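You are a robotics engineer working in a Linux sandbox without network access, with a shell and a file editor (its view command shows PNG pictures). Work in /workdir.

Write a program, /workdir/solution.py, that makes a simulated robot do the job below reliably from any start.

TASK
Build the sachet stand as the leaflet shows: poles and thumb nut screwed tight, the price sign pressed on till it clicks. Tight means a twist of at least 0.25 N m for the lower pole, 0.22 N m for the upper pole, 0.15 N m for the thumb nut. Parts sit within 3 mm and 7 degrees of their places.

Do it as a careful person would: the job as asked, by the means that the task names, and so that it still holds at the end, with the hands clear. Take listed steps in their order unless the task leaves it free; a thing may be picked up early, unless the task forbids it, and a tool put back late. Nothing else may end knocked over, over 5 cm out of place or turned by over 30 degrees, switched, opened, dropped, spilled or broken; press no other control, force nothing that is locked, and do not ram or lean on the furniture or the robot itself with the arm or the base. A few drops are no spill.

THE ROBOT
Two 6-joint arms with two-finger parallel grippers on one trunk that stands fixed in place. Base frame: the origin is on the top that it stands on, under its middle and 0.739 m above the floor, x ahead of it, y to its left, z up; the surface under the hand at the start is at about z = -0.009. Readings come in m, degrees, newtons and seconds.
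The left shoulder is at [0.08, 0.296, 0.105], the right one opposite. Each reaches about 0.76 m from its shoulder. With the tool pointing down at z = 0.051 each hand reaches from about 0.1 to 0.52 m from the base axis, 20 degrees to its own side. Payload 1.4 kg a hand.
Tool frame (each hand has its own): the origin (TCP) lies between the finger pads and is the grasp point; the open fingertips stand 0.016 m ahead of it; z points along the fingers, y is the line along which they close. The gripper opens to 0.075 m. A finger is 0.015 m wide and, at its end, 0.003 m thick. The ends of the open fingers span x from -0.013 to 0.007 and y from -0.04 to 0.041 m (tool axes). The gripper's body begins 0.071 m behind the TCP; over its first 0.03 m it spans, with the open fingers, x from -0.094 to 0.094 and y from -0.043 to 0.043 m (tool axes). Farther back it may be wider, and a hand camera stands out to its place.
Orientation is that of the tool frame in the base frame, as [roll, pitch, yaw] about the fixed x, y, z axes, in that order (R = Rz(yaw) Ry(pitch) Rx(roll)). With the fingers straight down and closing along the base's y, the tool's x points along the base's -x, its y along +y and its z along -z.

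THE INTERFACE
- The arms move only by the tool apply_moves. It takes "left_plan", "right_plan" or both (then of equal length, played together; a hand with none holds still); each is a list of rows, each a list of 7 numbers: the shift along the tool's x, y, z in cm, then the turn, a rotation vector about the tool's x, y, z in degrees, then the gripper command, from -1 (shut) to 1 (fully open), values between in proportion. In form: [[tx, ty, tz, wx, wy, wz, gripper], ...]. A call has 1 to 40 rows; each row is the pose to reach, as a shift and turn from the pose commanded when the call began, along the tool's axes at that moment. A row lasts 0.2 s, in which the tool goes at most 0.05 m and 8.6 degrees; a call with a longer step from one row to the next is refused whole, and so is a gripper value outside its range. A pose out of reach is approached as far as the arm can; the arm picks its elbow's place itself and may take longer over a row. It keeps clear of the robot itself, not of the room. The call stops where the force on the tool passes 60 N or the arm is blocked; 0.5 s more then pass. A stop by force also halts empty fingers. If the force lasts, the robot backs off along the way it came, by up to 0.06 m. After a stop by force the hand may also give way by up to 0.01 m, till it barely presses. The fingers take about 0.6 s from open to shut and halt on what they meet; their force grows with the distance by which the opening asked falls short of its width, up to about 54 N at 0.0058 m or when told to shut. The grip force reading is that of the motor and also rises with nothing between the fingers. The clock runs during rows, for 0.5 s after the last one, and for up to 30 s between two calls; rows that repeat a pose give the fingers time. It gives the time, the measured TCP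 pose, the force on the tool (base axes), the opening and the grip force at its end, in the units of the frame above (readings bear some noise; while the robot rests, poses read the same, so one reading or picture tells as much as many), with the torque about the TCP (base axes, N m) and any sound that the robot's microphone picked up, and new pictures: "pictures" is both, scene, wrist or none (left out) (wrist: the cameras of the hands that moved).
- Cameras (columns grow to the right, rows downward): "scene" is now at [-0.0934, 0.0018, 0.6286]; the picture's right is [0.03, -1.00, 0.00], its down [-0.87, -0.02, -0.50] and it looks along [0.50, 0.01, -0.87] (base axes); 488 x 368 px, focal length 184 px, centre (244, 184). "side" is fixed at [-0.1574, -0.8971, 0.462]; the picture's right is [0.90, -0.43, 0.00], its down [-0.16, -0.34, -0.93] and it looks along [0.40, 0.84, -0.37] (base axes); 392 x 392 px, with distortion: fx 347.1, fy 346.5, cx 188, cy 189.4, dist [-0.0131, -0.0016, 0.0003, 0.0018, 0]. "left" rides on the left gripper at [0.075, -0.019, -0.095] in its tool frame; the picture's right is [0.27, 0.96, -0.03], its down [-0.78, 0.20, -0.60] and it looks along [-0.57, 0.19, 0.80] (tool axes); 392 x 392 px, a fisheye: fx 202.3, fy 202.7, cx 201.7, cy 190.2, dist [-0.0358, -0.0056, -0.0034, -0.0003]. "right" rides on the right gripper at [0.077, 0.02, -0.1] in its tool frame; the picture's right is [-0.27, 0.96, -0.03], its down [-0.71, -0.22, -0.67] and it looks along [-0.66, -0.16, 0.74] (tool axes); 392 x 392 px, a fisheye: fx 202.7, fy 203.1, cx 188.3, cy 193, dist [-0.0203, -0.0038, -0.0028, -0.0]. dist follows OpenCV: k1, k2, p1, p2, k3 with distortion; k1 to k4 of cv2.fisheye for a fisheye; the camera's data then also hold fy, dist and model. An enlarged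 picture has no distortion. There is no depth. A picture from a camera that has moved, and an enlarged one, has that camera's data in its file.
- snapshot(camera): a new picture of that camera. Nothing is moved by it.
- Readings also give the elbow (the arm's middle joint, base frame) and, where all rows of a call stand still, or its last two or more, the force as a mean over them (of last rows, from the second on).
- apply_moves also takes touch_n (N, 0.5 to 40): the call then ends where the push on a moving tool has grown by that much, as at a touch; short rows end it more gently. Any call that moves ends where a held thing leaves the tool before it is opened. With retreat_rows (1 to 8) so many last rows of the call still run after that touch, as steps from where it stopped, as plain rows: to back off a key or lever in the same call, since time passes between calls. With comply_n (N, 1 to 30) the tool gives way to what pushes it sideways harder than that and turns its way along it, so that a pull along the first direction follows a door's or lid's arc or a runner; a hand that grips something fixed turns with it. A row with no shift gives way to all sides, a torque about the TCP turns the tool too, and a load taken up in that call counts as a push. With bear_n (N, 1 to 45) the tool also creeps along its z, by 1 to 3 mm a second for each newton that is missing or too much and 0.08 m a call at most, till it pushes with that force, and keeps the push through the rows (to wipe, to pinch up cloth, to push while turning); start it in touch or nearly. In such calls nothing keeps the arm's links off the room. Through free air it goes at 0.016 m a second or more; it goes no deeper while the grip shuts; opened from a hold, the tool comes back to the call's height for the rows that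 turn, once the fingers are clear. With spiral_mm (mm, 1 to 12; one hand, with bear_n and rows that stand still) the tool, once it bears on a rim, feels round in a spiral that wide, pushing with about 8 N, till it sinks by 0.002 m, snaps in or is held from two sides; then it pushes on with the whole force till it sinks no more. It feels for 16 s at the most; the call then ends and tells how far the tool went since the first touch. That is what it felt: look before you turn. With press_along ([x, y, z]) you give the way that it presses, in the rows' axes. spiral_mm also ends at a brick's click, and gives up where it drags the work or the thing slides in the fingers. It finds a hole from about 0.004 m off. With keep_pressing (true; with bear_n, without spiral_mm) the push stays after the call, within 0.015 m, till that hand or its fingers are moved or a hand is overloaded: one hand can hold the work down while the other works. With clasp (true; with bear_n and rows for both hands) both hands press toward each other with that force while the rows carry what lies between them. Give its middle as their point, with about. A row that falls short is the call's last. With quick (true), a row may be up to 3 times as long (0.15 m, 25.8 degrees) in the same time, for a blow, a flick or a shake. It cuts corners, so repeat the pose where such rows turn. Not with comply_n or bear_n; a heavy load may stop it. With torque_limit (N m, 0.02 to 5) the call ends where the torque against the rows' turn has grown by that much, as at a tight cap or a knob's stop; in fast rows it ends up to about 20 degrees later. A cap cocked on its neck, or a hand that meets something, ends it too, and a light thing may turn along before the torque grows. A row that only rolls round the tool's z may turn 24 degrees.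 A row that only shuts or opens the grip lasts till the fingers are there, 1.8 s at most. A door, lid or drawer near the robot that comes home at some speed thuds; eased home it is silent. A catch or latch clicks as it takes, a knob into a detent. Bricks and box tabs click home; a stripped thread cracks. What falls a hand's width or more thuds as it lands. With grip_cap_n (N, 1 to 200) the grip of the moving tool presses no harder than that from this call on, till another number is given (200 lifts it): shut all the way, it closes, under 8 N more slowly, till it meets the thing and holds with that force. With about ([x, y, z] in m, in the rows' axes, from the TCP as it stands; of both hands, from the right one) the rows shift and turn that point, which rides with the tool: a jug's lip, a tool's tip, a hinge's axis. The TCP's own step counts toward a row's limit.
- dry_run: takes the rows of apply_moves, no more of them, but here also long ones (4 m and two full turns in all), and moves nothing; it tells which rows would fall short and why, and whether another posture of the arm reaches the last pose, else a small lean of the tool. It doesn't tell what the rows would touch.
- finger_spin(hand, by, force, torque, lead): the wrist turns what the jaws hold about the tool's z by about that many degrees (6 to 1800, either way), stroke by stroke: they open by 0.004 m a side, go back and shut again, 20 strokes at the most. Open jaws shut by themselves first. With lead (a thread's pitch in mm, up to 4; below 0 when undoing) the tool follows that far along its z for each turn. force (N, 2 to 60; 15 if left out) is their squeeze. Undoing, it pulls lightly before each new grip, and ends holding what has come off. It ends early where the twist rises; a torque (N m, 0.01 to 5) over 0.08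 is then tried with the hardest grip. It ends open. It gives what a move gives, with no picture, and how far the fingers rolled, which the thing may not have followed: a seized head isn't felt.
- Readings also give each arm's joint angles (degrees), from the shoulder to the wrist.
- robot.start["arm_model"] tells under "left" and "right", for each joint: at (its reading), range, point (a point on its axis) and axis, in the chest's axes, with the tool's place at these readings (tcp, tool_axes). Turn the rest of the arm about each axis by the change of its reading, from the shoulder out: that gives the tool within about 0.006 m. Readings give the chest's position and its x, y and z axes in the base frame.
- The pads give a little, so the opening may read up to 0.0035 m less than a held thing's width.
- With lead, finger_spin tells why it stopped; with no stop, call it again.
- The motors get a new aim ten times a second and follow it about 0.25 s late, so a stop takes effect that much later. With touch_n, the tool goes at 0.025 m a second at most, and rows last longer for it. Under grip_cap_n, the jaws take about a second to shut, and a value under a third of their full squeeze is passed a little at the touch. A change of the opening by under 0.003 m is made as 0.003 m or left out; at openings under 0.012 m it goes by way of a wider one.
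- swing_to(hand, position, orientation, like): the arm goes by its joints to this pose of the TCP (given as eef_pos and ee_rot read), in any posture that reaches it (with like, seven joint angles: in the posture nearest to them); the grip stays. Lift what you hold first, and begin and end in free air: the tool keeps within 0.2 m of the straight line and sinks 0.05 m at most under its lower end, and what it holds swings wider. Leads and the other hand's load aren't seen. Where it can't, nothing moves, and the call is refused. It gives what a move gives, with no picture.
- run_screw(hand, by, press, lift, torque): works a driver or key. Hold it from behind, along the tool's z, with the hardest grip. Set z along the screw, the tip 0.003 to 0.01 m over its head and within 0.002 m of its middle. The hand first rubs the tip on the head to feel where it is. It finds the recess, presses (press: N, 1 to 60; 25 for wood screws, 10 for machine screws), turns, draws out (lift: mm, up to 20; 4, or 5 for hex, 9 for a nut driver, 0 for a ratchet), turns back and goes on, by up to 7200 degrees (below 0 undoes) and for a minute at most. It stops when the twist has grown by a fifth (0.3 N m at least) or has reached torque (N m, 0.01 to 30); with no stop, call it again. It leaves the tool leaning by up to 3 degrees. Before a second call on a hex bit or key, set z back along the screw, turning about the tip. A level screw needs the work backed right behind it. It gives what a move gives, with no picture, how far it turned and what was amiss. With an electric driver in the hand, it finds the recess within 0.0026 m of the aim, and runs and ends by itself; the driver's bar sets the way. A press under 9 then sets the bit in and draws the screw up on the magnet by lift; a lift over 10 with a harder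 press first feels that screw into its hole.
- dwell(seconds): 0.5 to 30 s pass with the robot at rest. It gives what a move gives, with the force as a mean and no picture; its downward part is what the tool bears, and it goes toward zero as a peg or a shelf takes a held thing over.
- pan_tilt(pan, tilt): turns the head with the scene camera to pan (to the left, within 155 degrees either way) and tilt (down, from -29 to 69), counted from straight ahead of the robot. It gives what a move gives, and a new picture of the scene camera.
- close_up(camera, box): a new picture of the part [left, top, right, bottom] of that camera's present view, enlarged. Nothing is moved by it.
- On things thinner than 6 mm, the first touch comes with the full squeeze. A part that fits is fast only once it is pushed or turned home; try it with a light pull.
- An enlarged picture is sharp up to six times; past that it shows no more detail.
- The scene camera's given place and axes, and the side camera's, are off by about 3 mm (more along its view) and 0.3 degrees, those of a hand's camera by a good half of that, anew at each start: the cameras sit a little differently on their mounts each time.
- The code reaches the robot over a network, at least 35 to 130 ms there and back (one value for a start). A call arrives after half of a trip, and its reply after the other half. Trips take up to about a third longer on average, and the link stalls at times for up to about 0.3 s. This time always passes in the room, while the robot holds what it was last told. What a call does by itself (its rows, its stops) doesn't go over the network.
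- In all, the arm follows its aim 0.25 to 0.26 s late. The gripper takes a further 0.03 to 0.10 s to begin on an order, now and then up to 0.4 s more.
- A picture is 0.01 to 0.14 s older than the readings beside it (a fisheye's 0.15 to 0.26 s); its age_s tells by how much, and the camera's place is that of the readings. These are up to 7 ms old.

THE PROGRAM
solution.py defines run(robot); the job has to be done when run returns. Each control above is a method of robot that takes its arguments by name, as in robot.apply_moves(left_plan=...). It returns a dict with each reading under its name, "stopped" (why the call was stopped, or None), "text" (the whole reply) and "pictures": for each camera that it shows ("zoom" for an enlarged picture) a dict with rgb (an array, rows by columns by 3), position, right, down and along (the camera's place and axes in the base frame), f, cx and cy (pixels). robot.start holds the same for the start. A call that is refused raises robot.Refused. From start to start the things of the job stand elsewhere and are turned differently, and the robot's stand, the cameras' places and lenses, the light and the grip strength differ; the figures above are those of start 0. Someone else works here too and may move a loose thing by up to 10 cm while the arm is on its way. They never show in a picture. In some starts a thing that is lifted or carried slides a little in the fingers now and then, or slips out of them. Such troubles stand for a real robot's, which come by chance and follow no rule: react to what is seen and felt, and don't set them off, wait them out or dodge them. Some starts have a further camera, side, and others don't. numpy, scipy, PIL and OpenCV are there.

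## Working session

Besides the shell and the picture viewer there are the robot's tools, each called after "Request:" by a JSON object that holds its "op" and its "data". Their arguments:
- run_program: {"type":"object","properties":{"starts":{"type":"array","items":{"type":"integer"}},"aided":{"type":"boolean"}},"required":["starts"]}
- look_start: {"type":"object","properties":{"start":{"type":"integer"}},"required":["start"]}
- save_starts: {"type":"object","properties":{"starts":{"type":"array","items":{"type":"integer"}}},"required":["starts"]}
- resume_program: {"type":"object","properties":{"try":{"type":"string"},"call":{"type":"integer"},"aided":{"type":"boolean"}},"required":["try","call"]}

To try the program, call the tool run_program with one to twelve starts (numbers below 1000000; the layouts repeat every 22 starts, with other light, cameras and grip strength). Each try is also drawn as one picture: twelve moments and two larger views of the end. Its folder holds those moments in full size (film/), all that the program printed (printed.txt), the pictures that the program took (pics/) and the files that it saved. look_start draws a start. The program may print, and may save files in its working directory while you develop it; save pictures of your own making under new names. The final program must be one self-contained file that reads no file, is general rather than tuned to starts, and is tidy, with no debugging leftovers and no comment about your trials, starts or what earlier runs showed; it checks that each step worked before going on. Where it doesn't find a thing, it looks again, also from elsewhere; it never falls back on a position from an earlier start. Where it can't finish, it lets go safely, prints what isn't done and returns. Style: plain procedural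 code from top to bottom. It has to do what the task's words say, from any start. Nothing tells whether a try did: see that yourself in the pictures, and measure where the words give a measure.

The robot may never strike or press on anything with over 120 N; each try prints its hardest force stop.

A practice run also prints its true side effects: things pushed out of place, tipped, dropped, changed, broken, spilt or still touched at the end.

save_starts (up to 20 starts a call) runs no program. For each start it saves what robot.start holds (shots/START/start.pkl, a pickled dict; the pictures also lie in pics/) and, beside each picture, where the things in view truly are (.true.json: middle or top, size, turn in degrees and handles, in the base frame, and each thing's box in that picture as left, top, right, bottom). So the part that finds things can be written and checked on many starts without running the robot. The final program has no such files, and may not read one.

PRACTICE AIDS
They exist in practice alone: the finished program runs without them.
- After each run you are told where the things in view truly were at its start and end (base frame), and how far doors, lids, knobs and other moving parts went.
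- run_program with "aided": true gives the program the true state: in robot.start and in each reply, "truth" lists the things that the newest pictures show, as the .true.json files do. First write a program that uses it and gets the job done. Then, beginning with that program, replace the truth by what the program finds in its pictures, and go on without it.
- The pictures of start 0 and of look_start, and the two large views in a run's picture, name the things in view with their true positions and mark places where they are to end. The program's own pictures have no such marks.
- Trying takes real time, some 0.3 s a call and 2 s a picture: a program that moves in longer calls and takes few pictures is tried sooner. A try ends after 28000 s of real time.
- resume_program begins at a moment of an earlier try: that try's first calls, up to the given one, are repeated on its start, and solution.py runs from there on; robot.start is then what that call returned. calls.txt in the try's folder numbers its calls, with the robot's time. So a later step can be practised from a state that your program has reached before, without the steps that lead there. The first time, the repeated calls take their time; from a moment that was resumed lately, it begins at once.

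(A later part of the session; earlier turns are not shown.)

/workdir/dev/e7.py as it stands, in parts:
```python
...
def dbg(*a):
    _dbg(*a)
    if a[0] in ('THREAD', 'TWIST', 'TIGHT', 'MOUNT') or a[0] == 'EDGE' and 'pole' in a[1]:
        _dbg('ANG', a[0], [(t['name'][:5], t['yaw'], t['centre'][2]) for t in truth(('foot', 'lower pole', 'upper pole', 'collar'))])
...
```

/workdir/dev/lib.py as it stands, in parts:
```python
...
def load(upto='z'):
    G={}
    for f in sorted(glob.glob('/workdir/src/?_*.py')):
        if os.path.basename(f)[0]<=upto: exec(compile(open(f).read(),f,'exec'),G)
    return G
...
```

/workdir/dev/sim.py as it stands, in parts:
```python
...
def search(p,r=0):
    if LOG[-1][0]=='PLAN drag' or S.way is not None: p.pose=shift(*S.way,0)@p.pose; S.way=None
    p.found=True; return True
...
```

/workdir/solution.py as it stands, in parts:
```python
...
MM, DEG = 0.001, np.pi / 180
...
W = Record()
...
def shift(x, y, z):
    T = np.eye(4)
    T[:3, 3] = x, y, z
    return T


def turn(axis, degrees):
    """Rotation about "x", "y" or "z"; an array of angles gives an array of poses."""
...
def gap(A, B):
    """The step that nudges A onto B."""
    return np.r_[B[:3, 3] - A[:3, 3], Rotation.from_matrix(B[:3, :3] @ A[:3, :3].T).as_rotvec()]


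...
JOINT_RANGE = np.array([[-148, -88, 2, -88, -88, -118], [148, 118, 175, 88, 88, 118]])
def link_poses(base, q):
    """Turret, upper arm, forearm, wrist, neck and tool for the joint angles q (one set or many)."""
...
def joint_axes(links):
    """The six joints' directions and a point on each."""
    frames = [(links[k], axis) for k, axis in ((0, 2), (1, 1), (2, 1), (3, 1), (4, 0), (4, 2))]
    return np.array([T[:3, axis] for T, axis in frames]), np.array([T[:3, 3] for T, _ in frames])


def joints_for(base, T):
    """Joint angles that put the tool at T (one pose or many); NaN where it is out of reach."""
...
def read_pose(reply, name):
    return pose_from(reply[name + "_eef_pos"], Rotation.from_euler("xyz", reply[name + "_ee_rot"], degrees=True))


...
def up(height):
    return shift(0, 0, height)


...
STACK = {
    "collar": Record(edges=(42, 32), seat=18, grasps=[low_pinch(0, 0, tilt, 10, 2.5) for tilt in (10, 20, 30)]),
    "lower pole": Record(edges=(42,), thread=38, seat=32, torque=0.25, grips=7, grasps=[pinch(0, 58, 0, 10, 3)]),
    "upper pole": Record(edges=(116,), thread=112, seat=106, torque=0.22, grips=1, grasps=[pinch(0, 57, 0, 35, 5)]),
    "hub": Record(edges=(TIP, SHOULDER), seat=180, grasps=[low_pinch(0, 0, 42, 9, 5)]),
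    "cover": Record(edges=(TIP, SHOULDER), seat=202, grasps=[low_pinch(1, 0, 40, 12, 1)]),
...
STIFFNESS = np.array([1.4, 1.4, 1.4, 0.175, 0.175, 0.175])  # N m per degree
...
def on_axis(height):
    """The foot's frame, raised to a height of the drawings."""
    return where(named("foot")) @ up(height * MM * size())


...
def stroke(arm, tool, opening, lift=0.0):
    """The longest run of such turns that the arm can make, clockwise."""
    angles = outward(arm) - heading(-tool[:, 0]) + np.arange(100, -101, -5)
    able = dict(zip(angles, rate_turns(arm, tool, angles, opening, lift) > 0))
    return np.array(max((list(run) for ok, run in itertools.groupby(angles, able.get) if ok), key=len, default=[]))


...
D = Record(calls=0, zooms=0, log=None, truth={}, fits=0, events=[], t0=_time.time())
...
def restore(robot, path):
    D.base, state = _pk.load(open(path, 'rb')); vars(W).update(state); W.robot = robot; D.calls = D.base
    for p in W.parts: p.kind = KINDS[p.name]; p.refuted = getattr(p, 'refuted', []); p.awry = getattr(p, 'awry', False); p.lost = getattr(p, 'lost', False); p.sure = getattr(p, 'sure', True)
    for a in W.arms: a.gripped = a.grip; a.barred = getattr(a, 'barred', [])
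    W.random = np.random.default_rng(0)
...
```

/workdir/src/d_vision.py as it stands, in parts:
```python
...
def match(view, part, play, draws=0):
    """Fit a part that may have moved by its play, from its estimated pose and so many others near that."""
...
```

Request:
{"op": "run_program", "data": {"starts": [88,90,92,93,95,96,97,98], "aided": true}}

```text
start 88: the program ran to its end; ended at 791 s after 467 calls; force stops 0; side effects: none; picture: runs/027_start88/film.png
truly, at the start (base frame, m): stand foot middle [0.367, -0.145, 0.012], turned 101.0 degrees; collar middle [0.339, 0.037, -0.002], turned -59.0 degrees; slotted hub middle [0.352, 0.192, 0.002], turned -12.0 degrees; hook arm middle [0.099, 0.002, 0.004], turned 108.0 degrees; hook arm middle [0.166, -0.24, 0.004], turned -36.0 degrees; hook arm middle [0.249, -0.004, 0.004], turned -110.0 degrees; hook arm middle [0.221, 0.103, 0.004], turned -138.0 degrees; hook arm middle [0.139, -0.024, 0.004], turned -87.0 degrees; hook arm middle [0.466, 0.037, 0.004], turned -115.0 degrees; hub cover middle [0.413, -0.403, -0.005], turned 106.0 degrees; lower pole middle [0.209, -0.133, 0.004], turned -123.0 degrees; upper pole middle [0.492, -0.244, 0.054], turned -118.0 degrees; thumb nut middle [0.262, -0.29, -0.003], turned 159.0 degrees; price sign middle [0.176, -0.353, 0.008], turned 105.0 degrees; rosette middle [0.347, -0.512, 0.0], turned -44.0 degrees; rosette middle [0.428, -0.551, 0.0], turned -125.0 degrees
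truly, at the end (base frame, m): stand foot middle [0.364, -0.146, 0.012], turned 96.0 degrees; collar middle [0.339, 0.037, -0.002], turned -59.0 degrees; slotted hub middle [0.352, 0.192, 0.002], turned -12.0 degrees; hook arm middle [0.099, 0.002, 0.004], turned 108.0 degrees; hook arm middle [0.166, -0.24, 0.004], turned -36.0 degrees; hook arm middle [0.249, -0.004, 0.004], turned -110.0 degrees; hook arm middle [0.221, 0.103, 0.004], turned -138.0 degrees; hook arm middle [0.139, -0.024, 0.004], turned -87.0 degrees; hook arm middle [0.466, 0.037, 0.004], turned -115.0 degrees; hub cover middle [0.413, -0.403, -0.005], turned 106.0 degrees; lower pole middle [0.364, -0.146, 0.065], turned 2.0 degrees; upper pole middle [0.364, -0.146, 0.159], turned 26.0 degrees; thumb nut middle [0.262, -0.29, -0.003], turned 159.0 degrees; price sign middle [0.364, -0.146, 0.229], turned -110.0 degrees; sachet stand leaflet middle [0.618, -0.019, 0.122], turned -102.0 degrees; rosette middle [0.347, -0.512, 0.0], turned -44.0 degrees
s sign 62 1; s sign 387 1; bare True
calls 467 real s 770

start 90: the program ran to its end; ended at 759 s after 471 calls; force stops 0; side effects: none; picture: runs/027_start90/film.png
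truly, at the start (base frame, m): stand foot middle [0.371, 0.047, 0.012], turned -172.0 degrees; collar middle [0.151, 0.058, -0.002], turned 178.0 degrees; slotted hub middle [0.162, -0.141, 0.002], turned 58.0 degrees; hook arm middle [0.354, 0.425, 0.004], turned -123.0 degrees; hook arm middle [0.456, 0.203, 0.004], turned -83.0 degrees; hook arm middle [0.186, 0.465, 0.004], turned 78.0 degrees; hook arm middle [0.088, 0.146, 0.004], turned -147.0 degrees; hook arm middle [0.481, 0.333, 0.004], turned 88.0 degrees; hook arm middle [0.234, 0.256, 0.004], turned 121.0 degrees; hub cover middle [0.348, -0.164, -0.005], turned -125.0 degrees; lower pole middle [0.298, 0.254, 0.004], turned 91.0 degrees; upper pole middle [0.446, -0.1, 0.055], turned -101.0 degrees; thumb nut middle [0.368, 0.271, -0.003], turned 95.0 degrees; price sign middle [0.165, 0.384, 0.008], turned 168.0 degrees; rosette middle [0.329, -0.27, -0.001], turned -77.0 degrees; rosette middle [0.418, -0.366, -0.001], turned -63.0 degrees
truly, at the end (base frame, m): stand foot middle [0.371, 0.047, 0.012], turned -173.0 degrees; collar middle [0.372, 0.047, 0.016], turned -148.0 degrees; slotted hub middle [0.162, -0.141, 0.002], turned 58.0 degrees; hook arm middle [0.354, 0.425, 0.004], turned -123.0 degrees; hook arm middle [0.456, 0.203, 0.004], turned -83.0 degrees; hook arm middle [0.186, 0.465, 0.004], turned 78.0 degrees; hook arm middle [0.088, 0.146, 0.004], turned -147.0 degrees; hook arm middle [0.481, 0.333, 0.004], turned 88.0 degrees; hook arm middle [0.234, 0.256, 0.004], turned 121.0 degrees; hub cover middle [0.348, -0.164, -0.005], turned -125.0 degrees; lower pole middle [0.371, 0.047, 0.066], turned 61.0 degrees; upper pole middle [0.371, 0.047, 0.162], turned 166.0 degrees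; thumb nut middle [0.368, 0.271, -0.003], turned 95.0 degrees; price sign middle [0.371, 0.047, 0.234], turned 8.0 degrees; plug-in bulb middle [0.299, -0.354, -0.001], turned -67.0 degrees; plug-in bulb middle [0.261, -0.303, -0.001], turned -84.0 degrees
s sign 57 1;  True
calls 471 real s 845

start 92: the program ran to its end; ended at 722 s after 405 calls; force stops 0; side effects: the hand isn't clear of sachet sign; picture: runs/027_start92/film.png
truly, at the start (base frame, m): stand foot middle [0.419, -0.12, 0.021], turned -100.0 degrees; collar middle [0.379, -0.434, 0.007], turned 12.0 degrees; slotted hub middle [0.204, -0.366, 0.011], turned -137.0 degrees; hook arm middle [0.286, -0.089, 0.013], turned -143.0 degrees; hook arm middle [0.138, 0.137, 0.013], turned -122.0 degrees; hook arm middle [0.209, -0.013, 0.013], turned 45.0 degrees; hook arm middle [0.441, 0.246, 0.013], turned -58.0 degrees; hook arm middle [0.321, 0.022, 0.013], turned 141.0 degrees; hook arm middle [0.51, 0.135, 0.013], turned 81.0 degrees; hub cover middle [0.416, 0.041, 0.004], turned -80.0 degrees; lower pole middle [0.272, -0.259, 0.012], turned 12.0 degrees; upper pole middle [0.365, -0.276, 0.062], turned -97.0 degrees; thumb nut middle [0.177, -0.172, 0.006], turned 108.0 degrees; price sign middle [0.416, 0.133, 0.016], turned 130.0 degrees; rosette middle [0.306, -0.471, 0.008], turned -130.0 degrees; rosette middle [0.413, -0.513, 0.008], turned -77.0 degrees
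truly, at the end (base frame, m): stand foot middle [0.418, -0.12, 0.021], turned -101.0 degrees; collar middle [0.379, -0.434, 0.007], turned 12.0 degrees; slotted hub middle [0.204, -0.366, 0.011], turned -137.0 degrees; hook arm middle [0.286, -0.089, 0.013], turned -143.0 degrees; hook arm middle [0.138, 0.137, 0.013], turned -122.0 degrees; hook arm middle [0.209, -0.013, 0.013], turned 45.0 degrees; hook arm middle [0.441, 0.246, 0.013], turned -58.0 degrees; hook arm middle [0.321, 0.022, 0.013], turned 141.0 degrees; hook arm middle [0.51, 0.135, 0.013], turned 81.0 degrees; hub cover middle [0.416, 0.041, 0.004], turned -80.0 degrees; lower pole middle [0.418, -0.12, 0.072], turned 115.0 degrees; upper pole middle [0.418, -0.12, 0.166], turned -51.0 degrees; thumb nut middle [0.177, -0.172, 0.006], turned 108.0 degrees; price sign middle [0.418, -0.12, 0.235], turned 59.0 degrees; sachet stand leaflet middle [0.62, -0.104, 0.131], turned -96.0 degrees; rosette middle [0.306, -0.471, 0.008], turned -130.0 degrees
s hub 62 1; s lower pole 126 1; bare True
calls 405 real s 748

start 93: the program ran to its end; ended at 736 s after 441 calls; force stops 0; side effects: none; picture: runs/027_start93/film.png
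truly, at the start (base frame, m): stand foot middle [0.407, 0.215, 0.019], turned -123.0 degrees; collar middle [0.464, 0.496, 0.004], turned 82.0 degrees; slotted hub middle [0.36, 0.56, 0.008], turned -62.0 degrees; hook arm middle [0.242, 0.278, 0.011], turned -126.0 degrees; hook arm middle [0.12, 0.435, 0.011], turned 14.0 degrees; hook arm middle [0.191, 0.483, 0.011], turned 104.0 degrees; hook arm middle [0.273, 0.361, 0.011], turned 160.0 degrees; hook arm middle [0.243, 0.576, 0.011], turned 145.0 degrees; hook arm middle [0.487, 0.411, 0.011], turned -7.0 degrees; hub cover middle [0.24, 0.028, 0.001], turned -170.0 degrees; lower pole middle [0.542, -0.029, 0.01], turned 138.0 degrees; upper pole middle [0.41, 0.03, 0.064], turned -90.0 degrees; thumb nut middle [0.337, 0.014, 0.003], turned -51.0 degrees; price sign middle [0.251, 0.168, 0.014], turned -49.0 degrees; rosette middle [0.416, -0.289, 0.005], turned -75.0 degrees; rosette middle [0.48, -0.256, 0.005], turned -74.0 degrees
truly, at the end (base frame, m): stand foot middle [0.407, 0.215, 0.019], turned -123.0 degrees; collar middle [0.464, 0.496, 0.004], turned 82.0 degrees; slotted hub middle [0.36, 0.56, 0.008], turned -62.0 degrees; hook arm middle [0.242, 0.278, 0.011], turned -126.0 degrees; hook arm middle [0.12, 0.435, 0.011], turned 14.0 degrees; hook arm middle [0.191, 0.483, 0.011], turned 104.0 degrees; hook arm middle [0.273, 0.361, 0.011], turned 160.0 degrees; hook arm middle [0.243, 0.576, 0.011], turned 145.0 degrees; hook arm middle [0.487, 0.411, 0.011], turned -7.0 degrees; hub cover middle [0.24, 0.028, 0.001], turned -170.0 degrees; lower pole middle [0.407, 0.215, 0.076], turned 138.0 degrees; upper pole middle [0.407, 0.215, 0.177], turned 157.0 degrees; thumb nut middle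 [0.337, 0.014, 0.003], turned -51.0 degrees; price sign middle [0.407, 0.215, 0.253], turned -71.0 degrees; plug-in bulb middle [0.241, -0.279, 0.005], turned -73.0 degrees; rosette middle [0.313, -0.249, 0.005], turned -68.0 degrees
s hub 56 1; s hook 77 1; s lower pole 151 1; bare True
calls 441 real s 786

start 95: the program ran to its end; ended at 653 s after 369 calls; force stops 0; side effects: none; picture: runs/027_start95/film.png
truly, at the start (base frame, m): stand foot middle [0.359, 0.176, 0.013], turned 102.0 degrees; collar middle [0.422, 0.326, -0.001], turned -143.0 degrees; slotted hub middle [0.203, -0.013, 0.003], turned -167.0 degrees; hook arm middle [0.213, 0.136, 0.005], turned 148.0 degrees; hook arm middle [0.499, -0.07, 0.005], turned -92.0 degrees; hook arm middle [0.371, 0.433, 0.005], turned 83.0 degrees; hook arm middle [0.424, 0.476, 0.005], turned 128.0 degrees; hook arm middle [0.156, 0.222, 0.005], turned 155.0 degrees; hook arm middle [0.087, 0.46, 0.005], turned -22.0 degrees; hub cover middle [0.372, -0.142, -0.004], turned 43.0 degrees; lower pole middle [0.325, 0.306, 0.005], turned -38.0 degrees; upper pole middle [0.44, 0.01, 0.058], turned -50.0 degrees; thumb nut middle [0.371, -0.023, -0.002], turned -79.0 degrees; price sign middle [0.44, 0.576, 0.009], turned 141.0 degrees; rosette middle [0.451, -0.269, 0.0], turned -99.0 degrees; rosette middle [0.408, -0.352, 0.0], turned -146.0 degrees
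truly, at the end (base frame, m): stand foot middle [0.359, 0.176, 0.013], turned 102.0 degrees; collar middle [0.422, 0.326, -0.001], turned -143.0 degrees; slotted hub middle [0.203, -0.013, 0.003], turned -167.0 degrees; hook arm middle [0.213, 0.136, 0.005], turned 148.0 degrees; hook arm middle [0.499, -0.07, 0.005], turned -92.0 degrees; hook arm middle [0.371, 0.433, 0.005], turned 83.0 degrees; hook arm middle [0.424, 0.476, 0.005], turned 128.0 degrees; hook arm middle [0.156, 0.222, 0.005], turned 155.0 degrees; hook arm middle [0.087, 0.46, 0.005], turned -22.0 degrees; hub cover middle [0.372, -0.142, -0.004], turned 43.0 degrees; lower pole middle [0.359, 0.176, 0.069], turned 152.0 degrees; upper pole middle [0.359, 0.176, 0.168], turned 136.0 degrees; thumb nut middle [0.371, -0.023, -0.002], turned -79.0 degrees; price sign middle [0.359, 0.176, 0.241], turned 86.0 degrees; plug-in bulb middle [0.295, -0.304, 0.001], turned -139.0 degrees; plug-in bulb middle [0.224, -0.314, 0.001], turned -46.0 degrees
bare True
calls 369 real s 660

start 96: the program ran to its end; ended at 709 s after 450 calls; force stops 0; side effects: the hand isn't clear of sachet sign; picture: runs/027_start96/film.png
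truly, at the start (base frame, m): stand foot middle [0.383, 0.069, 0.018], turned -68.0 degrees; collar middle [0.1, -0.164, 0.004], turned 142.0 degrees; slotted hub middle [0.233, -0.299, 0.008], turned -40.0 degrees; hook arm middle [0.105, 0.033, 0.01], turned -129.0 degrees; hook arm middle [0.195, 0.074, 0.01], turned 163.0 degrees; hook arm middle [0.234, 0.03, 0.01], turned 6.0 degrees; hook arm middle [0.15, 0.188, 0.01], turned -13.0 degrees; hook arm middle [0.16, 0.273, 0.01], turned -149.0 degrees; hook arm middle [0.321, 0.216, 0.01], turned -124.0 degrees; hub cover middle [0.363, -0.294, 0.0], turned 93.0 degrees; lower pole middle [0.249, -0.142, 0.009], turned -152.0 degrees; upper pole middle [0.363, -0.153, 0.063], turned -102.0 degrees; thumb nut middle [0.464, 0.215, 0.003], turned -129.0 degrees; price sign middle [0.276, 0.356, 0.013], turned 178.0 degrees; rosette middle [0.456, -0.359, 0.005], turned -140.0 degrees; rosette middle [0.375, -0.393, 0.005], turned -64.0 degrees
truly, at the end (base frame, m): stand foot middle [0.383, 0.069, 0.018], turned -69.0 degrees; collar middle [0.383, 0.07, 0.022], turned -144.0 degrees; slotted hub middle [0.233, -0.299, 0.008], turned -40.0 degrees; hook arm middle [0.105, 0.033, 0.01], turned -129.0 degrees; hook arm middle [0.195, 0.074, 0.01], turned 163.0 degrees; hook arm middle [0.234, 0.03, 0.01], turned 6.0 degrees; hook arm middle [0.15, 0.188, 0.01], turned -13.0 degrees; hook arm middle [0.16, 0.273, 0.01], turned -149.0 degrees; hook arm middle [0.321, 0.216, 0.01], turned -124.0 degrees; hub cover middle [0.363, -0.294, 0.0], turned 93.0 degrees; lower pole middle [0.383, 0.069, 0.074], turned 86.0 degrees; upper pole middle [0.383, 0.069, 0.174], turned 40.0 degrees; thumb nut middle [0.464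, 0.215, 0.003], turned -129.0 degrees; price sign middle [0.383, 0.069, 0.247], turned 168.0 degrees; plug-in bulb middle [0.243, -0.36, 0.006], turned -118.0 degrees; plug-in bulb middle [0.313, -0.389, 0.006], turned -49.0 degrees
 True
calls 450 real s 838

start 97: the program ran to its end; ended at 858 s after 512 calls; force stops 0; side effects: none; picture: runs/027_start97/film.png
truly, at the start (base frame, m): stand foot middle [0.338, -0.039, 0.014], turned 92.0 degrees; collar middle [0.108, -0.189, 0.0], turned 176.0 degrees; slotted hub middle [0.234, -0.133, 0.004], turned -2.0 degrees; hook arm middle [0.298, 0.354, 0.006], turned -6.0 degrees; hook arm middle [0.167, -0.038, 0.006], turned -26.0 degrees; hook arm middle [0.23, 0.027, 0.006], turned -85.0 degrees; hook arm middle [0.382, 0.196, 0.006], turned -65.0 degrees; hook arm middle [0.002, -0.167, 0.006], turned -16.0 degrees; hook arm middle [0.209, 0.19, 0.006], turned -69.0 degrees; hub cover middle [0.22, -0.286, -0.002], turned 66.0 degrees; lower pole middle [0.298, 0.24, 0.006], turned -172.0 degrees; upper pole middle [0.324, -0.147, 0.054], turned -101.0 degrees; thumb nut middle [0.169, 0.072, 0.0], turned -88.0 degrees; price sign middle [0.425, 0.253, 0.009], turned -81.0 degrees; rosette middle [0.33, -0.393, 0.002], turned -65.0 degrees; rosette middle [0.343, -0.474, 0.002], turned -77.0 degrees
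truly, at the end (base frame, m): stand foot middle [0.337, -0.039, 0.014], turned 57.0 degrees; collar middle [0.337, -0.04, 0.018], turned 56.0 degrees; slotted hub middle [0.234, -0.133, 0.004], turned -2.0 degrees; hook arm middle [0.298, 0.354, 0.006], turned -6.0 degrees; hook arm middle [0.167, -0.038, 0.006], turned -26.0 degrees; hook arm middle [0.23, 0.027, 0.006], turned -85.0 degrees; hook arm middle [0.382, 0.196, 0.006], turned -65.0 degrees; hook arm middle [0.002, -0.167, 0.006], turned -16.0 degrees; hook arm middle [0.209, 0.19, 0.006], turned -69.0 degrees; hub cover middle [0.22, -0.286, -0.002], turned 66.0 degrees; lower pole middle [0.337, -0.039, 0.064], turned 21.0 degrees; upper pole middle [0.337, -0.039, 0.155], turned -83.0 degrees; thumb nut middle [0.169, 0.072, 0.0], turned -88.0 degrees; price sign middle [0.337, -0.039, 0.222], turned -107.0 degrees; sachet stand leaflet middle [0.566, 0.065, 0.12], turned -97.0 degrees; rosette middle [0.33, -0.393, 0.002], turned -65.0 degrees
s collar 95 1;  True
calls 512 real s 916

start 98: the program ran to its end; ended at 829 s after 511 calls; force stops 0; side effects: none; picture: runs/027_start98/film.png
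truly, at the start (base frame, m): stand foot middle [0.361, -0.006, 0.02], turned -114.0 degrees; collar middle [0.405, 0.236, 0.006], turned -22.0 degrees; slotted hub middle [0.25, -0.225, 0.01], turned 160.0 degrees; hook arm middle [0.447, 0.14, 0.012], turned 150.0 degrees; hook arm middle [0.165, 0.289, 0.012], turned 75.0 degrees; hook arm middle [0.249, 0.062, 0.012], turned 77.0 degrees; hook arm middle [0.34, 0.189, 0.012], turned 32.0 degrees; hook arm middle [0.481, 0.042, 0.012], turned 69.0 degrees; hook arm middle [0.241, 0.184, 0.012], turned -34.0 degrees; hub cover middle [0.138, 0.116, 0.003], turned -60.0 degrees; lower pole middle [0.381, 0.348, 0.011], turned 75.0 degrees; upper pole middle [0.411, -0.149, 0.061], turned -89.0 degrees; thumb nut middle [0.426, -0.266, 0.005], turned 44.0 degrees; price sign middle [0.504, 0.296, 0.015], turned -136.0 degrees; rosette middle [0.409, -0.393, 0.007], turned -72.0 degrees; rosette middle [0.278, -0.308, 0.007], turned -144.0 degrees
truly, at the end (base frame, m): stand foot middle [0.361, -0.004, 0.02], turned -145.0 degrees; collar middle [0.361, -0.004, 0.023], turned 166.0 degrees; slotted hub middle [0.25, -0.225, 0.01], turned 160.0 degrees; hook arm middle [0.447, 0.14, 0.012], turned 150.0 degrees; hook arm middle [0.165, 0.289, 0.012], turned 75.0 degrees; hook arm middle [0.249, 0.062, 0.012], turned 77.0 degrees; hook arm middle [0.34, 0.189, 0.012], turned 32.0 degrees; hook arm middle [0.481, 0.042, 0.012], turned 69.0 degrees; hook arm middle [0.241, 0.184, 0.012], turned -34.0 degrees; hub cover middle [0.138, 0.116, 0.003], turned -60.0 degrees; lower pole middle [0.361, -0.004, 0.071], turned 36.0 degrees; upper pole middle [0.361, -0.004, 0.164], turned -133.0 degrees; thumb nut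 middle [0.426, -0.266, 0.005], turned 44.0 degrees; price sign middle [0.361, -0.004, 0.232], turned 109.0 degrees; sachet stand leaflet middle [0.625, -0.011, 0.122], turned -107.0 degrees; rosette middle [0.278, -0.308, 0.007], turned -144.0 degrees
 True
calls 511 real s 908
```

```bash
cd /workdir && cat > dev/turns.py <<'EOF'
import sys,re,glob,ast
for d in sorted(glob.glob('runs/%s_*'%sys.argv[1])):
    txt=open(d+'/dbg.txt').read(); sc=float(re.search(r'size (\S+)',txt)[1])
    print(d[-2:],'size %.3f'%sc,'bare' if 'bare' in open(d+'/printed.txt').read() else '', 'press', re.findall(r'PRESS (\d+ \d)',txt)[-1])
    part=0;last=None;tot=0;out=[]
    for l in txt.split('\n'):
        if re.search('STEP (lower|upper) pole True',l): print('    ',' '.join(out)); part+=1;last=None;tot=0;out=[]
        m=re.match(r'\[\d+\] TWIST \d+ \w+ (\S+)',l)
        if m: tw=m[1]
        m=re.match(r'\[\d+\] ANG (\w+) (.*)',l)
        if m and part<2:
            T={k:(y,z) for k,y,z in ast.literal_eval(m[2])}; a,b=[('lower','stand'),('upper','lower')][part]
            if a not in T or b not in T: out.append('?'); continue
            v=T[a][0]-T[b][0]
            if m[1]=='EDGE': last=v;tot=0;out=[]
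            if last is None: continue
            tot+=(last-v+40)%360-40; last=v
            out.append('%s%d%s'%(m[1][:2] if m[1]!='TWIST' else '',tot,'(%s)'%tw.replace('0.','.') if m[1]=='TWIST' else ''))
EOF
python dev/turns.py 027
```

```text
88 size 0.985 bare press 10 0
     ED0 TH0 MO173 377(.04) 577(.07) 777(.05) 977(.04) 1177(.03) 1377(.03) 1427(.07) 1477(.05) 1528(.04) 1578(.06) 1628(.05) 1678(.03) 1714(.24) TI1713
     ED0 TH0 MO120 262(.02) 402(.04) 541(.06) 679(.09) 819(.07) 959(.08) 1099(.05) 1238(.06) 1377(.02) 1422(.07) 1472(.03) 1517(.06) 1562(.07) 1612(.06) 1657(.06) 1701(.13) 1713(.22) TI1713
90 size 1.001  press 22 4
     ED0 TH0 MO172 373(.05) 573(.07) 773(.04) 973(.08) 1173(.03) 1374(.06) 1423(.05) 1474(.06) 1524(.08) 1572(.44) TI1578
     ED0 TH0 MO129 278(.05) 428(.03) 577(.05) 726(.04) 875(.11) 1024(.07) 1178(.04) 1332(.05) 1372(.07) 1412(.04) 1452(.08) 1490(.03) 1530(.05) 1569(.22) TI1570
92 size 0.981 bare press 28 5
     ED0 TH0 MO159 359(.07) 559(.03) 759(.08) 960(.07) 1159(.05) 1359(.06) 1409(.03) 1458(.26) TI1466
     ED0 TH0 MO114 246(.06) 376(.1) 511(.05) 647(.06) 781(.08) 916(.04) 1057(.07) 1197(.06) 1242(.05) 1291(.08) 1337(.11) 1381(.05) 1431(.06) 1465(.4) TI1466
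93 size 1.062 bare press 16 3
     ED0 TH0 MO174 372(.07) 572(.02) 773(.04) 974(.05) 1173(.06) 1257(.17) 1257(.18) TI1257
     ED0 TH0 MO120 258(.0) 398(.04) 537(.02) 674(.05) 814(.02) 955(.09) 1095(.11) 1139(.05) 1188(.07) 1232(.07) 1270(.22) TI1271
95 size 1.025 bare press 14 0
     ED0 TH0 MO173 373(.11) 572(.06) 772(.06) 972(.08) 1171(.07) 1322(.46) TI1322
     ED0 TH0 MO124 272(.05) 421(.04) 571(.05) 724(.06) 873(.08) 1023(.05) 1172(.07) 1222(.13) 1272(.09) 1321(.29) TI1322
96 size 1.043  press 22 3
     ED0 TH0 MO174 374(.07) 574(.08) 774(.01) 975(.05) 1175(.03) 1225(.06) 1275(-.01) 1325(.06) 1356(.35) TI1362 TI1365
     ED0 TH0 MO120 260(.06) 399(.08) 537(.06) 677(.06) 822(.05) 965(.07) 1109(.06) 1154(.07) 1204(.07) 1253(.03) 1298(.03) 1345(.19) TI1354 TI1354
97 size 0.946  press 28 5
     ED0 TH0 MO172 373(.06) 573(.07) 773(.04) 974(.06) 1174(.04) 1374(.02) 1424(.06) 1474(.11) 1484(.45) TI1490
     ED0 TH0 MO134 283(.06) 437(.05) 591(.05) 746(.03) 901(.08) 1055(.06) 1104(.07) 1159(.08) 1209(.06) 1259(.04) 1313(.07) 1363(.07) 1404(.06) 1444(.02) 1480(.37) TI1479
98 size 0.978  press 22 3
     ED0 TH0 MO161 361(.06) 561(.06) 760(.02) 961(.01) 1148(.02) 1336(.07) 1386(.04) 1436(.04) 1486(.04) 1536(.08) 1545(.14) 1546(.23) TI1551
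     ED0 TH0 MO114 253(.05) 390(.06) 530(.05) 670(.07) 810(.07) 948(.04) 1086(.05) 1130(.04) 1179(.06) 1224(.04) 1268(.05) 1318(.07) 1363(.07) 1408(.02) 1458(.07) 1503(.04) 1544(.26) TI1544
```

```bash
cd /workdir && ./dv 026_start90 1195 1195 apply 600; for s in 90 92 97; do echo "== $s"; n=$(grep -m1 PRESS runs/027_start$s/dbg.txt | tr -d '[]' | cut -d' ' -f1); ./dv 027_start$s $((n+2)) $((n+10)) 'apply' 130 | cut -d' ' -f1,7-; done; cat > tmp/s.py <<'EOF'
import pickle,sys
exec(open('solution.py').read())
for run,a,b,h in (('026_start90',1190,1196,'left'),('026_start92',1174,1178,'right'),('026_start97',1177,1181,'right'),('026_start96',1278,1282,'left')):
    E=[e for e in pickle.load(open('runs/%s/events.pkl'%run,'rb')) if e[0]=='move' and a<=e[1]<=b]
    for e,f in zip(E,E[1:]):
        g=gap(read_pose(e[2],h),f[3][h]); q=joints_for(shift(0.08,0.296 if h=='left' else -0.296,0),read_pose(e[2],h))
        print(run,e[1],g[:3]/MM,g[3:]/DEG,e[2][h+'_contact_force'],e[2]['stopped'])
EOF
python tmp/s.py
```

```text
[1195] mv l 4} t 2248.3 [.3618,.0403,.2532] F [.2,-.5,4.9] M [.05,-.06,.01] w .0435 54.7 stops so far: 1 stopped in row 4 (left hand): the arm was blocked; the commanded pose is now the measured one
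== 90
[456] [.3616,.0395,.2512] F [-1.3,.5,10.3] M [-.09,-.15,-.02] w .0435 54.7
[457] [.3618,.0394,.2512] F [-1.7,.7,10.9] M [.04,-.14,.02] w .0435 55.1
[458] [.3613,.0398,.2509] F [.0,-.1,13.4] M [-.01,-.15,-.04] w .0435 54.8
[459] [.362,.0402,.2508] F [-.9,.4,13.0] M [-.17,-.06,.03] w .0435 54.5
[460] [.3609,.04,.2468] F [1.4,-.5,19.6] M [-.17,-.17,.03] w .0435 55.0
[461] [.3612,.0376,.2445] F [-1.1,1.6,15.2] M [-.5,-.54,-.1] w .0435 55.3 heard: snap
[462] [.3641,.0383,.2548] F [-1.2,2.1,.6] M [-.24,-.03,-.04] w .0435 55.2
[463] [.3643,.0385,.2547] F [-1.8,2.1,1.4] M [-.14,-.04,-.06] w .0435 54.3
[464] [.3642,.0384,.2548] F [.5,-.3,.1] M [.02,-.02,.02] w .0484 .0
== 92
[388] [.4147,-.1294,.2272] F [.0,.7,15.6] M [.01,-.02,.0] w .0418 56.4
[389] [.4145,-.1291,.2271] F [-.8,-.2,12.3] M [-.04,-.01,.01] w .0418 56.6
[390] [.4143,-.1282,.2268] F [-.5,-.7,14.9] M [-.1,-.08,.03] w .0418 56.9
[391] [.4147,-.1284,.227] F [.4,.5,15.7] M [-.1,-.17,-.01] w .0418 56.6
[392] [.414,-.1294,.2212] F [1.9,.4,20.1] M [-.09,-.27,.0] w .0418 56.9
[393] [.4141,-.1292,.2211] F [.3,.0,21.0] M [-.14,-.23,-.01] w .0418 56.6
[394] [.4135,-.1306,.2195] F [-.7,-1.1,22.9] M [.05,-.2,-.03] w .0418 56.4
[395] [.4139,-.1299,.2184] F [.3,-.3,23.3] M [.07,-.31,.05] w .0414 56.5 heard: snap
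[396] [.4166,-.1265,.2284] F [-.1,-.1,1.3] M [.12,-.11,.06] w .0418 56.7
== 97
[495] [.3331,-.0393,.2332] F [.5,1.1,12.2] M [-.04,.02,.01] w .0404 49.5
[496] [.3331,-.0388,.2332] F [1.1,.6,12.6] M [-.05,-.13,.0] w .0404 49.8
[497] [.3334,-.0396,.2329] F [-.6,.0,13.6] M [-.08,-.04,-.01] w .0404 50.0
[498] [.3331,-.0392,.233] F [-1.7,-.3,14.1] M [-.02,-.1,.01] w .0404 49.7
[499] [.3324,-.0399,.2272] F [1.1,2.2,20.2] M [-.01,-.19,.01] w .0404 50.1
[500] [.3322,-.039,.2263] F [.6,.5,20.5] M [-.01,-.11,-.01] w .0404 50.1
[501] [.3315,-.0395,.2244] F [-.6,.1,23.4] M [.08,-.03,-.03] w .0404 49.8
[502] [.3308,-.0384,.2238] F [1.6,3.4,25.8] M [-.16,.04,.07] w .0403 49.9 heard: snap
[503] [.3349,-.0376,.2358] F [.9,.7,2.1] M [-.12,.12,.11] w .0404 49.6
026_start90 1190 [-38.72  34.66 -74.52] [14.24 16.08 -0.  ] [-1.1, 0.9, 14.6] None
026_start90 1191 [-50.    44.81 -82.04] [16.92 19.07  0.06] [-0.6, 0.1, 18.4] None
026_start90 1192 [-60.31  54.74 -91.82] [20.07 22.56  0.17] [0.6, 0.1, 21.2] None
026_start90 1193 [ -72.41   64.08 -100.26] [23.33 26.11  0.09] [-1.1, 0.4, 24.6] None
026_start90 1194 [ -83.56   74.67 -107.35] [26.51 29.71  0.13] [-1.0, 0.4, 28.1] None
026_start90 1195 [ -99.58   84.81 -126.89] [30.48 35.76  0.04] [0.2, -0.5, 4.9] stopped in row 4 (left hand): the arm was blocked; the commanded pose is now the measured one
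026_start92 1174 [-79.66 -35.79 -80.63] [-12.48  27.79  -0.17] [0.9, -0.2, 22.6] None
026_start92 1175 [-93.42 -41.91 -87.09] [-14.39  32.28  -0.15] [1.8, 0.1, 27.8] None
026_start92 1176 [-107.67  -48.24  -92.12] [-16.49  36.69  -0.19] [1.6, 0.0, 31.1] None
026_start92 1177 [-122.53  -57.3  -104.26] [-19.91  42.44   0.23] [-0.5, 0.3, 4.0] stopped in row 4 (right hand): the arm was blocked; the commanded pose is now the measured one
026_start97 1177 [-61.64 -62.05 -84.43] [-21.47  21.18  -0.15] [-0.8, -1.0, 21.2] None
026_start97 1178 [-72.44 -73.87 -91.67] [-24.94  24.52  -0.3 ] [-0.2, -0.1, 24.8] None
026_start97 1179 [-83.58 -85.37 -97.54] [-28.35  27.94  -0.23] [0.3, -2.0, 29.2] None
026_start97 1180 [ -98.    -96.98 -111.13] [-32.67  32.72   0.05] [0.0, -0.1, 3.9] stopped in row 4 (right hand): the arm was blocked; the commanded pose is now the measured one
026_start96 1278 [-66.77  46.45 -85.49] [17.42 24.89 -0.01] [-0.8, -0.2, 20.4] None
026_start96 1279 [-78.98  54.78 -92.97] [20.17 28.87 -0.12] [-0.3, 0.7, 24.4] None
026_start96 1280 [-91.53  63.37 -98.9 ] [22.99 32.81 -0.02] [-0.3, -0.3, 26.7] None
026_start96 1281 [-106.34   73.68 -114.82] [26.94 38.41 -0.24] [0.0, -0.7, 3.2] stopped in row 4 (left hand): the arm was blocked; the commanded pose is now the measured one
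```

```bash
cd /workdir && ls runs/027_start92/ck* runs/027_start97/ck*; ./dv 027_start92 378 386 . 150; cat > tmp/s.py <<'EOF'
import pickle,sys,glob
exec(open('solution.py').read())
restore(None,sorted(glob.glob('runs/027_start92/ck*'))[-1]); D.log=open('/dev/null','w')
arm=W.arms[1]; job=STACK['sign']
tool=on_axis(job.seat)@turn('z',stroke(arm,up(job.seat*MM)@job.grasps[0],.05).mean())@job.grasps[0]
q=joints_for(arm.base.pose,tool); print(q,JOINT_RANGE)
axes,piv=joint_axes(link_poses(arm.base.pose,q)); p=on_axis(job.seat+6)[:3,3]
J=np.c_[np.cross(axes,p-piv),axes].T
print('levers',J[2])
K=np.linalg.inv(J).T@np.diag(STIFFNESS/DEG)@np.linalg.inv(J)
print(K*np.r_[MM,MM,MM,DEG,DEG,DEG])
EOF
python tmp/s.py; sed -n '/^def joint_errors/,/^def /p' src/c_estimate.py; sed -n '/^def note_joints/,/^def /p' src/c_estimate.py
```

```text
runs/027_start92/ck_0074.pkl
runs/027_start92/ck_0237.pkl
runs/027_start92/ck_0351.pkl
runs/027_start97/ck_0062.pkl
runs/027_start97/ck_0145.pkl
runs/027_start97/ck_0308.pkl
runs/027_start97/ck_0438.pkl
[378] fit scene sign sup .60 sh .38 sur 1 mm [0. -.4 -.3] deg [1.3 -.6 .3]
[379] mv r 5} t 655.6 [.4171,-.1273,.242] F [2.1,1.0,2.6] M [.01,.07,.05] w .0418 56.6
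[380] fit right sign sup .45 sh .60 sur 0 mm [0. 0. -0.] deg [-.1 .1 -.1]
[381] mv r 6} t 657.5 [.417,-.1269,.2376] F [1.8,.3,2.9] M [-.02,.06,.02] w .0418 56.6
[381] EDGE sign 232.7 0 [.6 1. 227.7 -.9 -.5 -75.3] 232.23881971523943
[382] mv r 39} t 665.9 [.4156,-.1266,.2332] F [-.4,-.4,-1.3] M [-.01,.04,-.01] w .0418 56.8
[383] mv r 2} t 666.8 [.4167,-.1283,.2325] F [1.8,1.0,1.2] M [-.02,.04,-.06] w .0418 56.8
[383] EDGE sign 232.7 1 [-.2 -.7 222.9 .1 .3 -75.4] 227.33044909366419
[384] mv r 3} t 668.0 [.4165,-.128,.2316] F [1.4,2.1,2.6] M [-.03,.0,.01] w .0418 57.1
[384] EDGE sign 230 0 [-.1 -.4 221.7 0. .1 -75.5] 226.17643557020534
[385] mv r 3} t 669.2 [.4167,-.1278,.2302] F [.5,1.4,1.7] M [-.04,.03,.01] w .0418 56.9
[386] mv r 5} t 670.8 [.4162,-.1277,.2293] F [-.2,.3,4.5] M [.01,.02,.03] w .0418 56.7
[386] PRESS 6 0 [-.2 -.5 219.3 -.2 .2 -75.6] 223.6400165934058
[25.04  6.05 79.3  54.26  0.68  0.11] [[-148  -88    2  -88  -88 -118]
 [ 148  118  175   88   88  118]]
levers [-0.   -0.39 -0.37 -0.13  0.    0.  ]
[[ 2.4   0.76  2.2  -5.46 13.88  0.71]
 [ 0.76  1.16  1.04 -4.98  5.43 -1.48]
 [ 2.2   1.04  2.93 -7.26 15.32  0.03]
 [-0.31 -0.29 -0.42  1.62 -2.18  0.25]
 [ 0.8   0.31  0.88 -2.18  5.17  0.13]
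 [ 0.04 -0.08  0.    0.25  0.13  0.35]]
def joint_errors(arm, q):
    """Matrix that turns the state into the joints' errors: offset, sag under load, backlash and a loose rest."""
    links = link_poses(arm.nominal, q)
    hand = links[5][:3, 3] + links[5][:3, :3] @ [-0.044, 0, -0.11]
    axes, pivots = joint_axes(links)
    E = np.zeros((6, len(W.x)))
    E[:, arm.offset] = E[:, arm.loose] = np.eye(6)
    E[:, arm.sag] = np.diag(np.cross(hand - pivots, axes)[:, 2])
    E[:, arm.backlash] = np.diag(arm.sense)
    return E


def locate(frame):
def note_joints(arm, q):
    """Take a new reading of the joints; what was known of the looseness of a joint fades as it turns."""
    moved = q - arm.q
    arm.q, arm.sense = q, np.clip(arm.sense + moved / 0.3, -1, 1)
    keep = np.ones(len(W.x))
    keep[arm.loose] = np.exp(-np.sqrt(np.abs(moved) / 25))
    W.x, W.P = W.x * keep, W.P * np.outer(keep, keep)
    W.P[arm.loose, arm.loose] += np.diag((1 - keep[arm.loose] ** 2) * LOOSE ** 2)


LOOSE = np.array([0.08, 0.09, 0.09, 0.12, 0.12, 0.12])
LYING = spread((2, 2, 0), (0, 0, 3))


def read_pose(reply, name):
```

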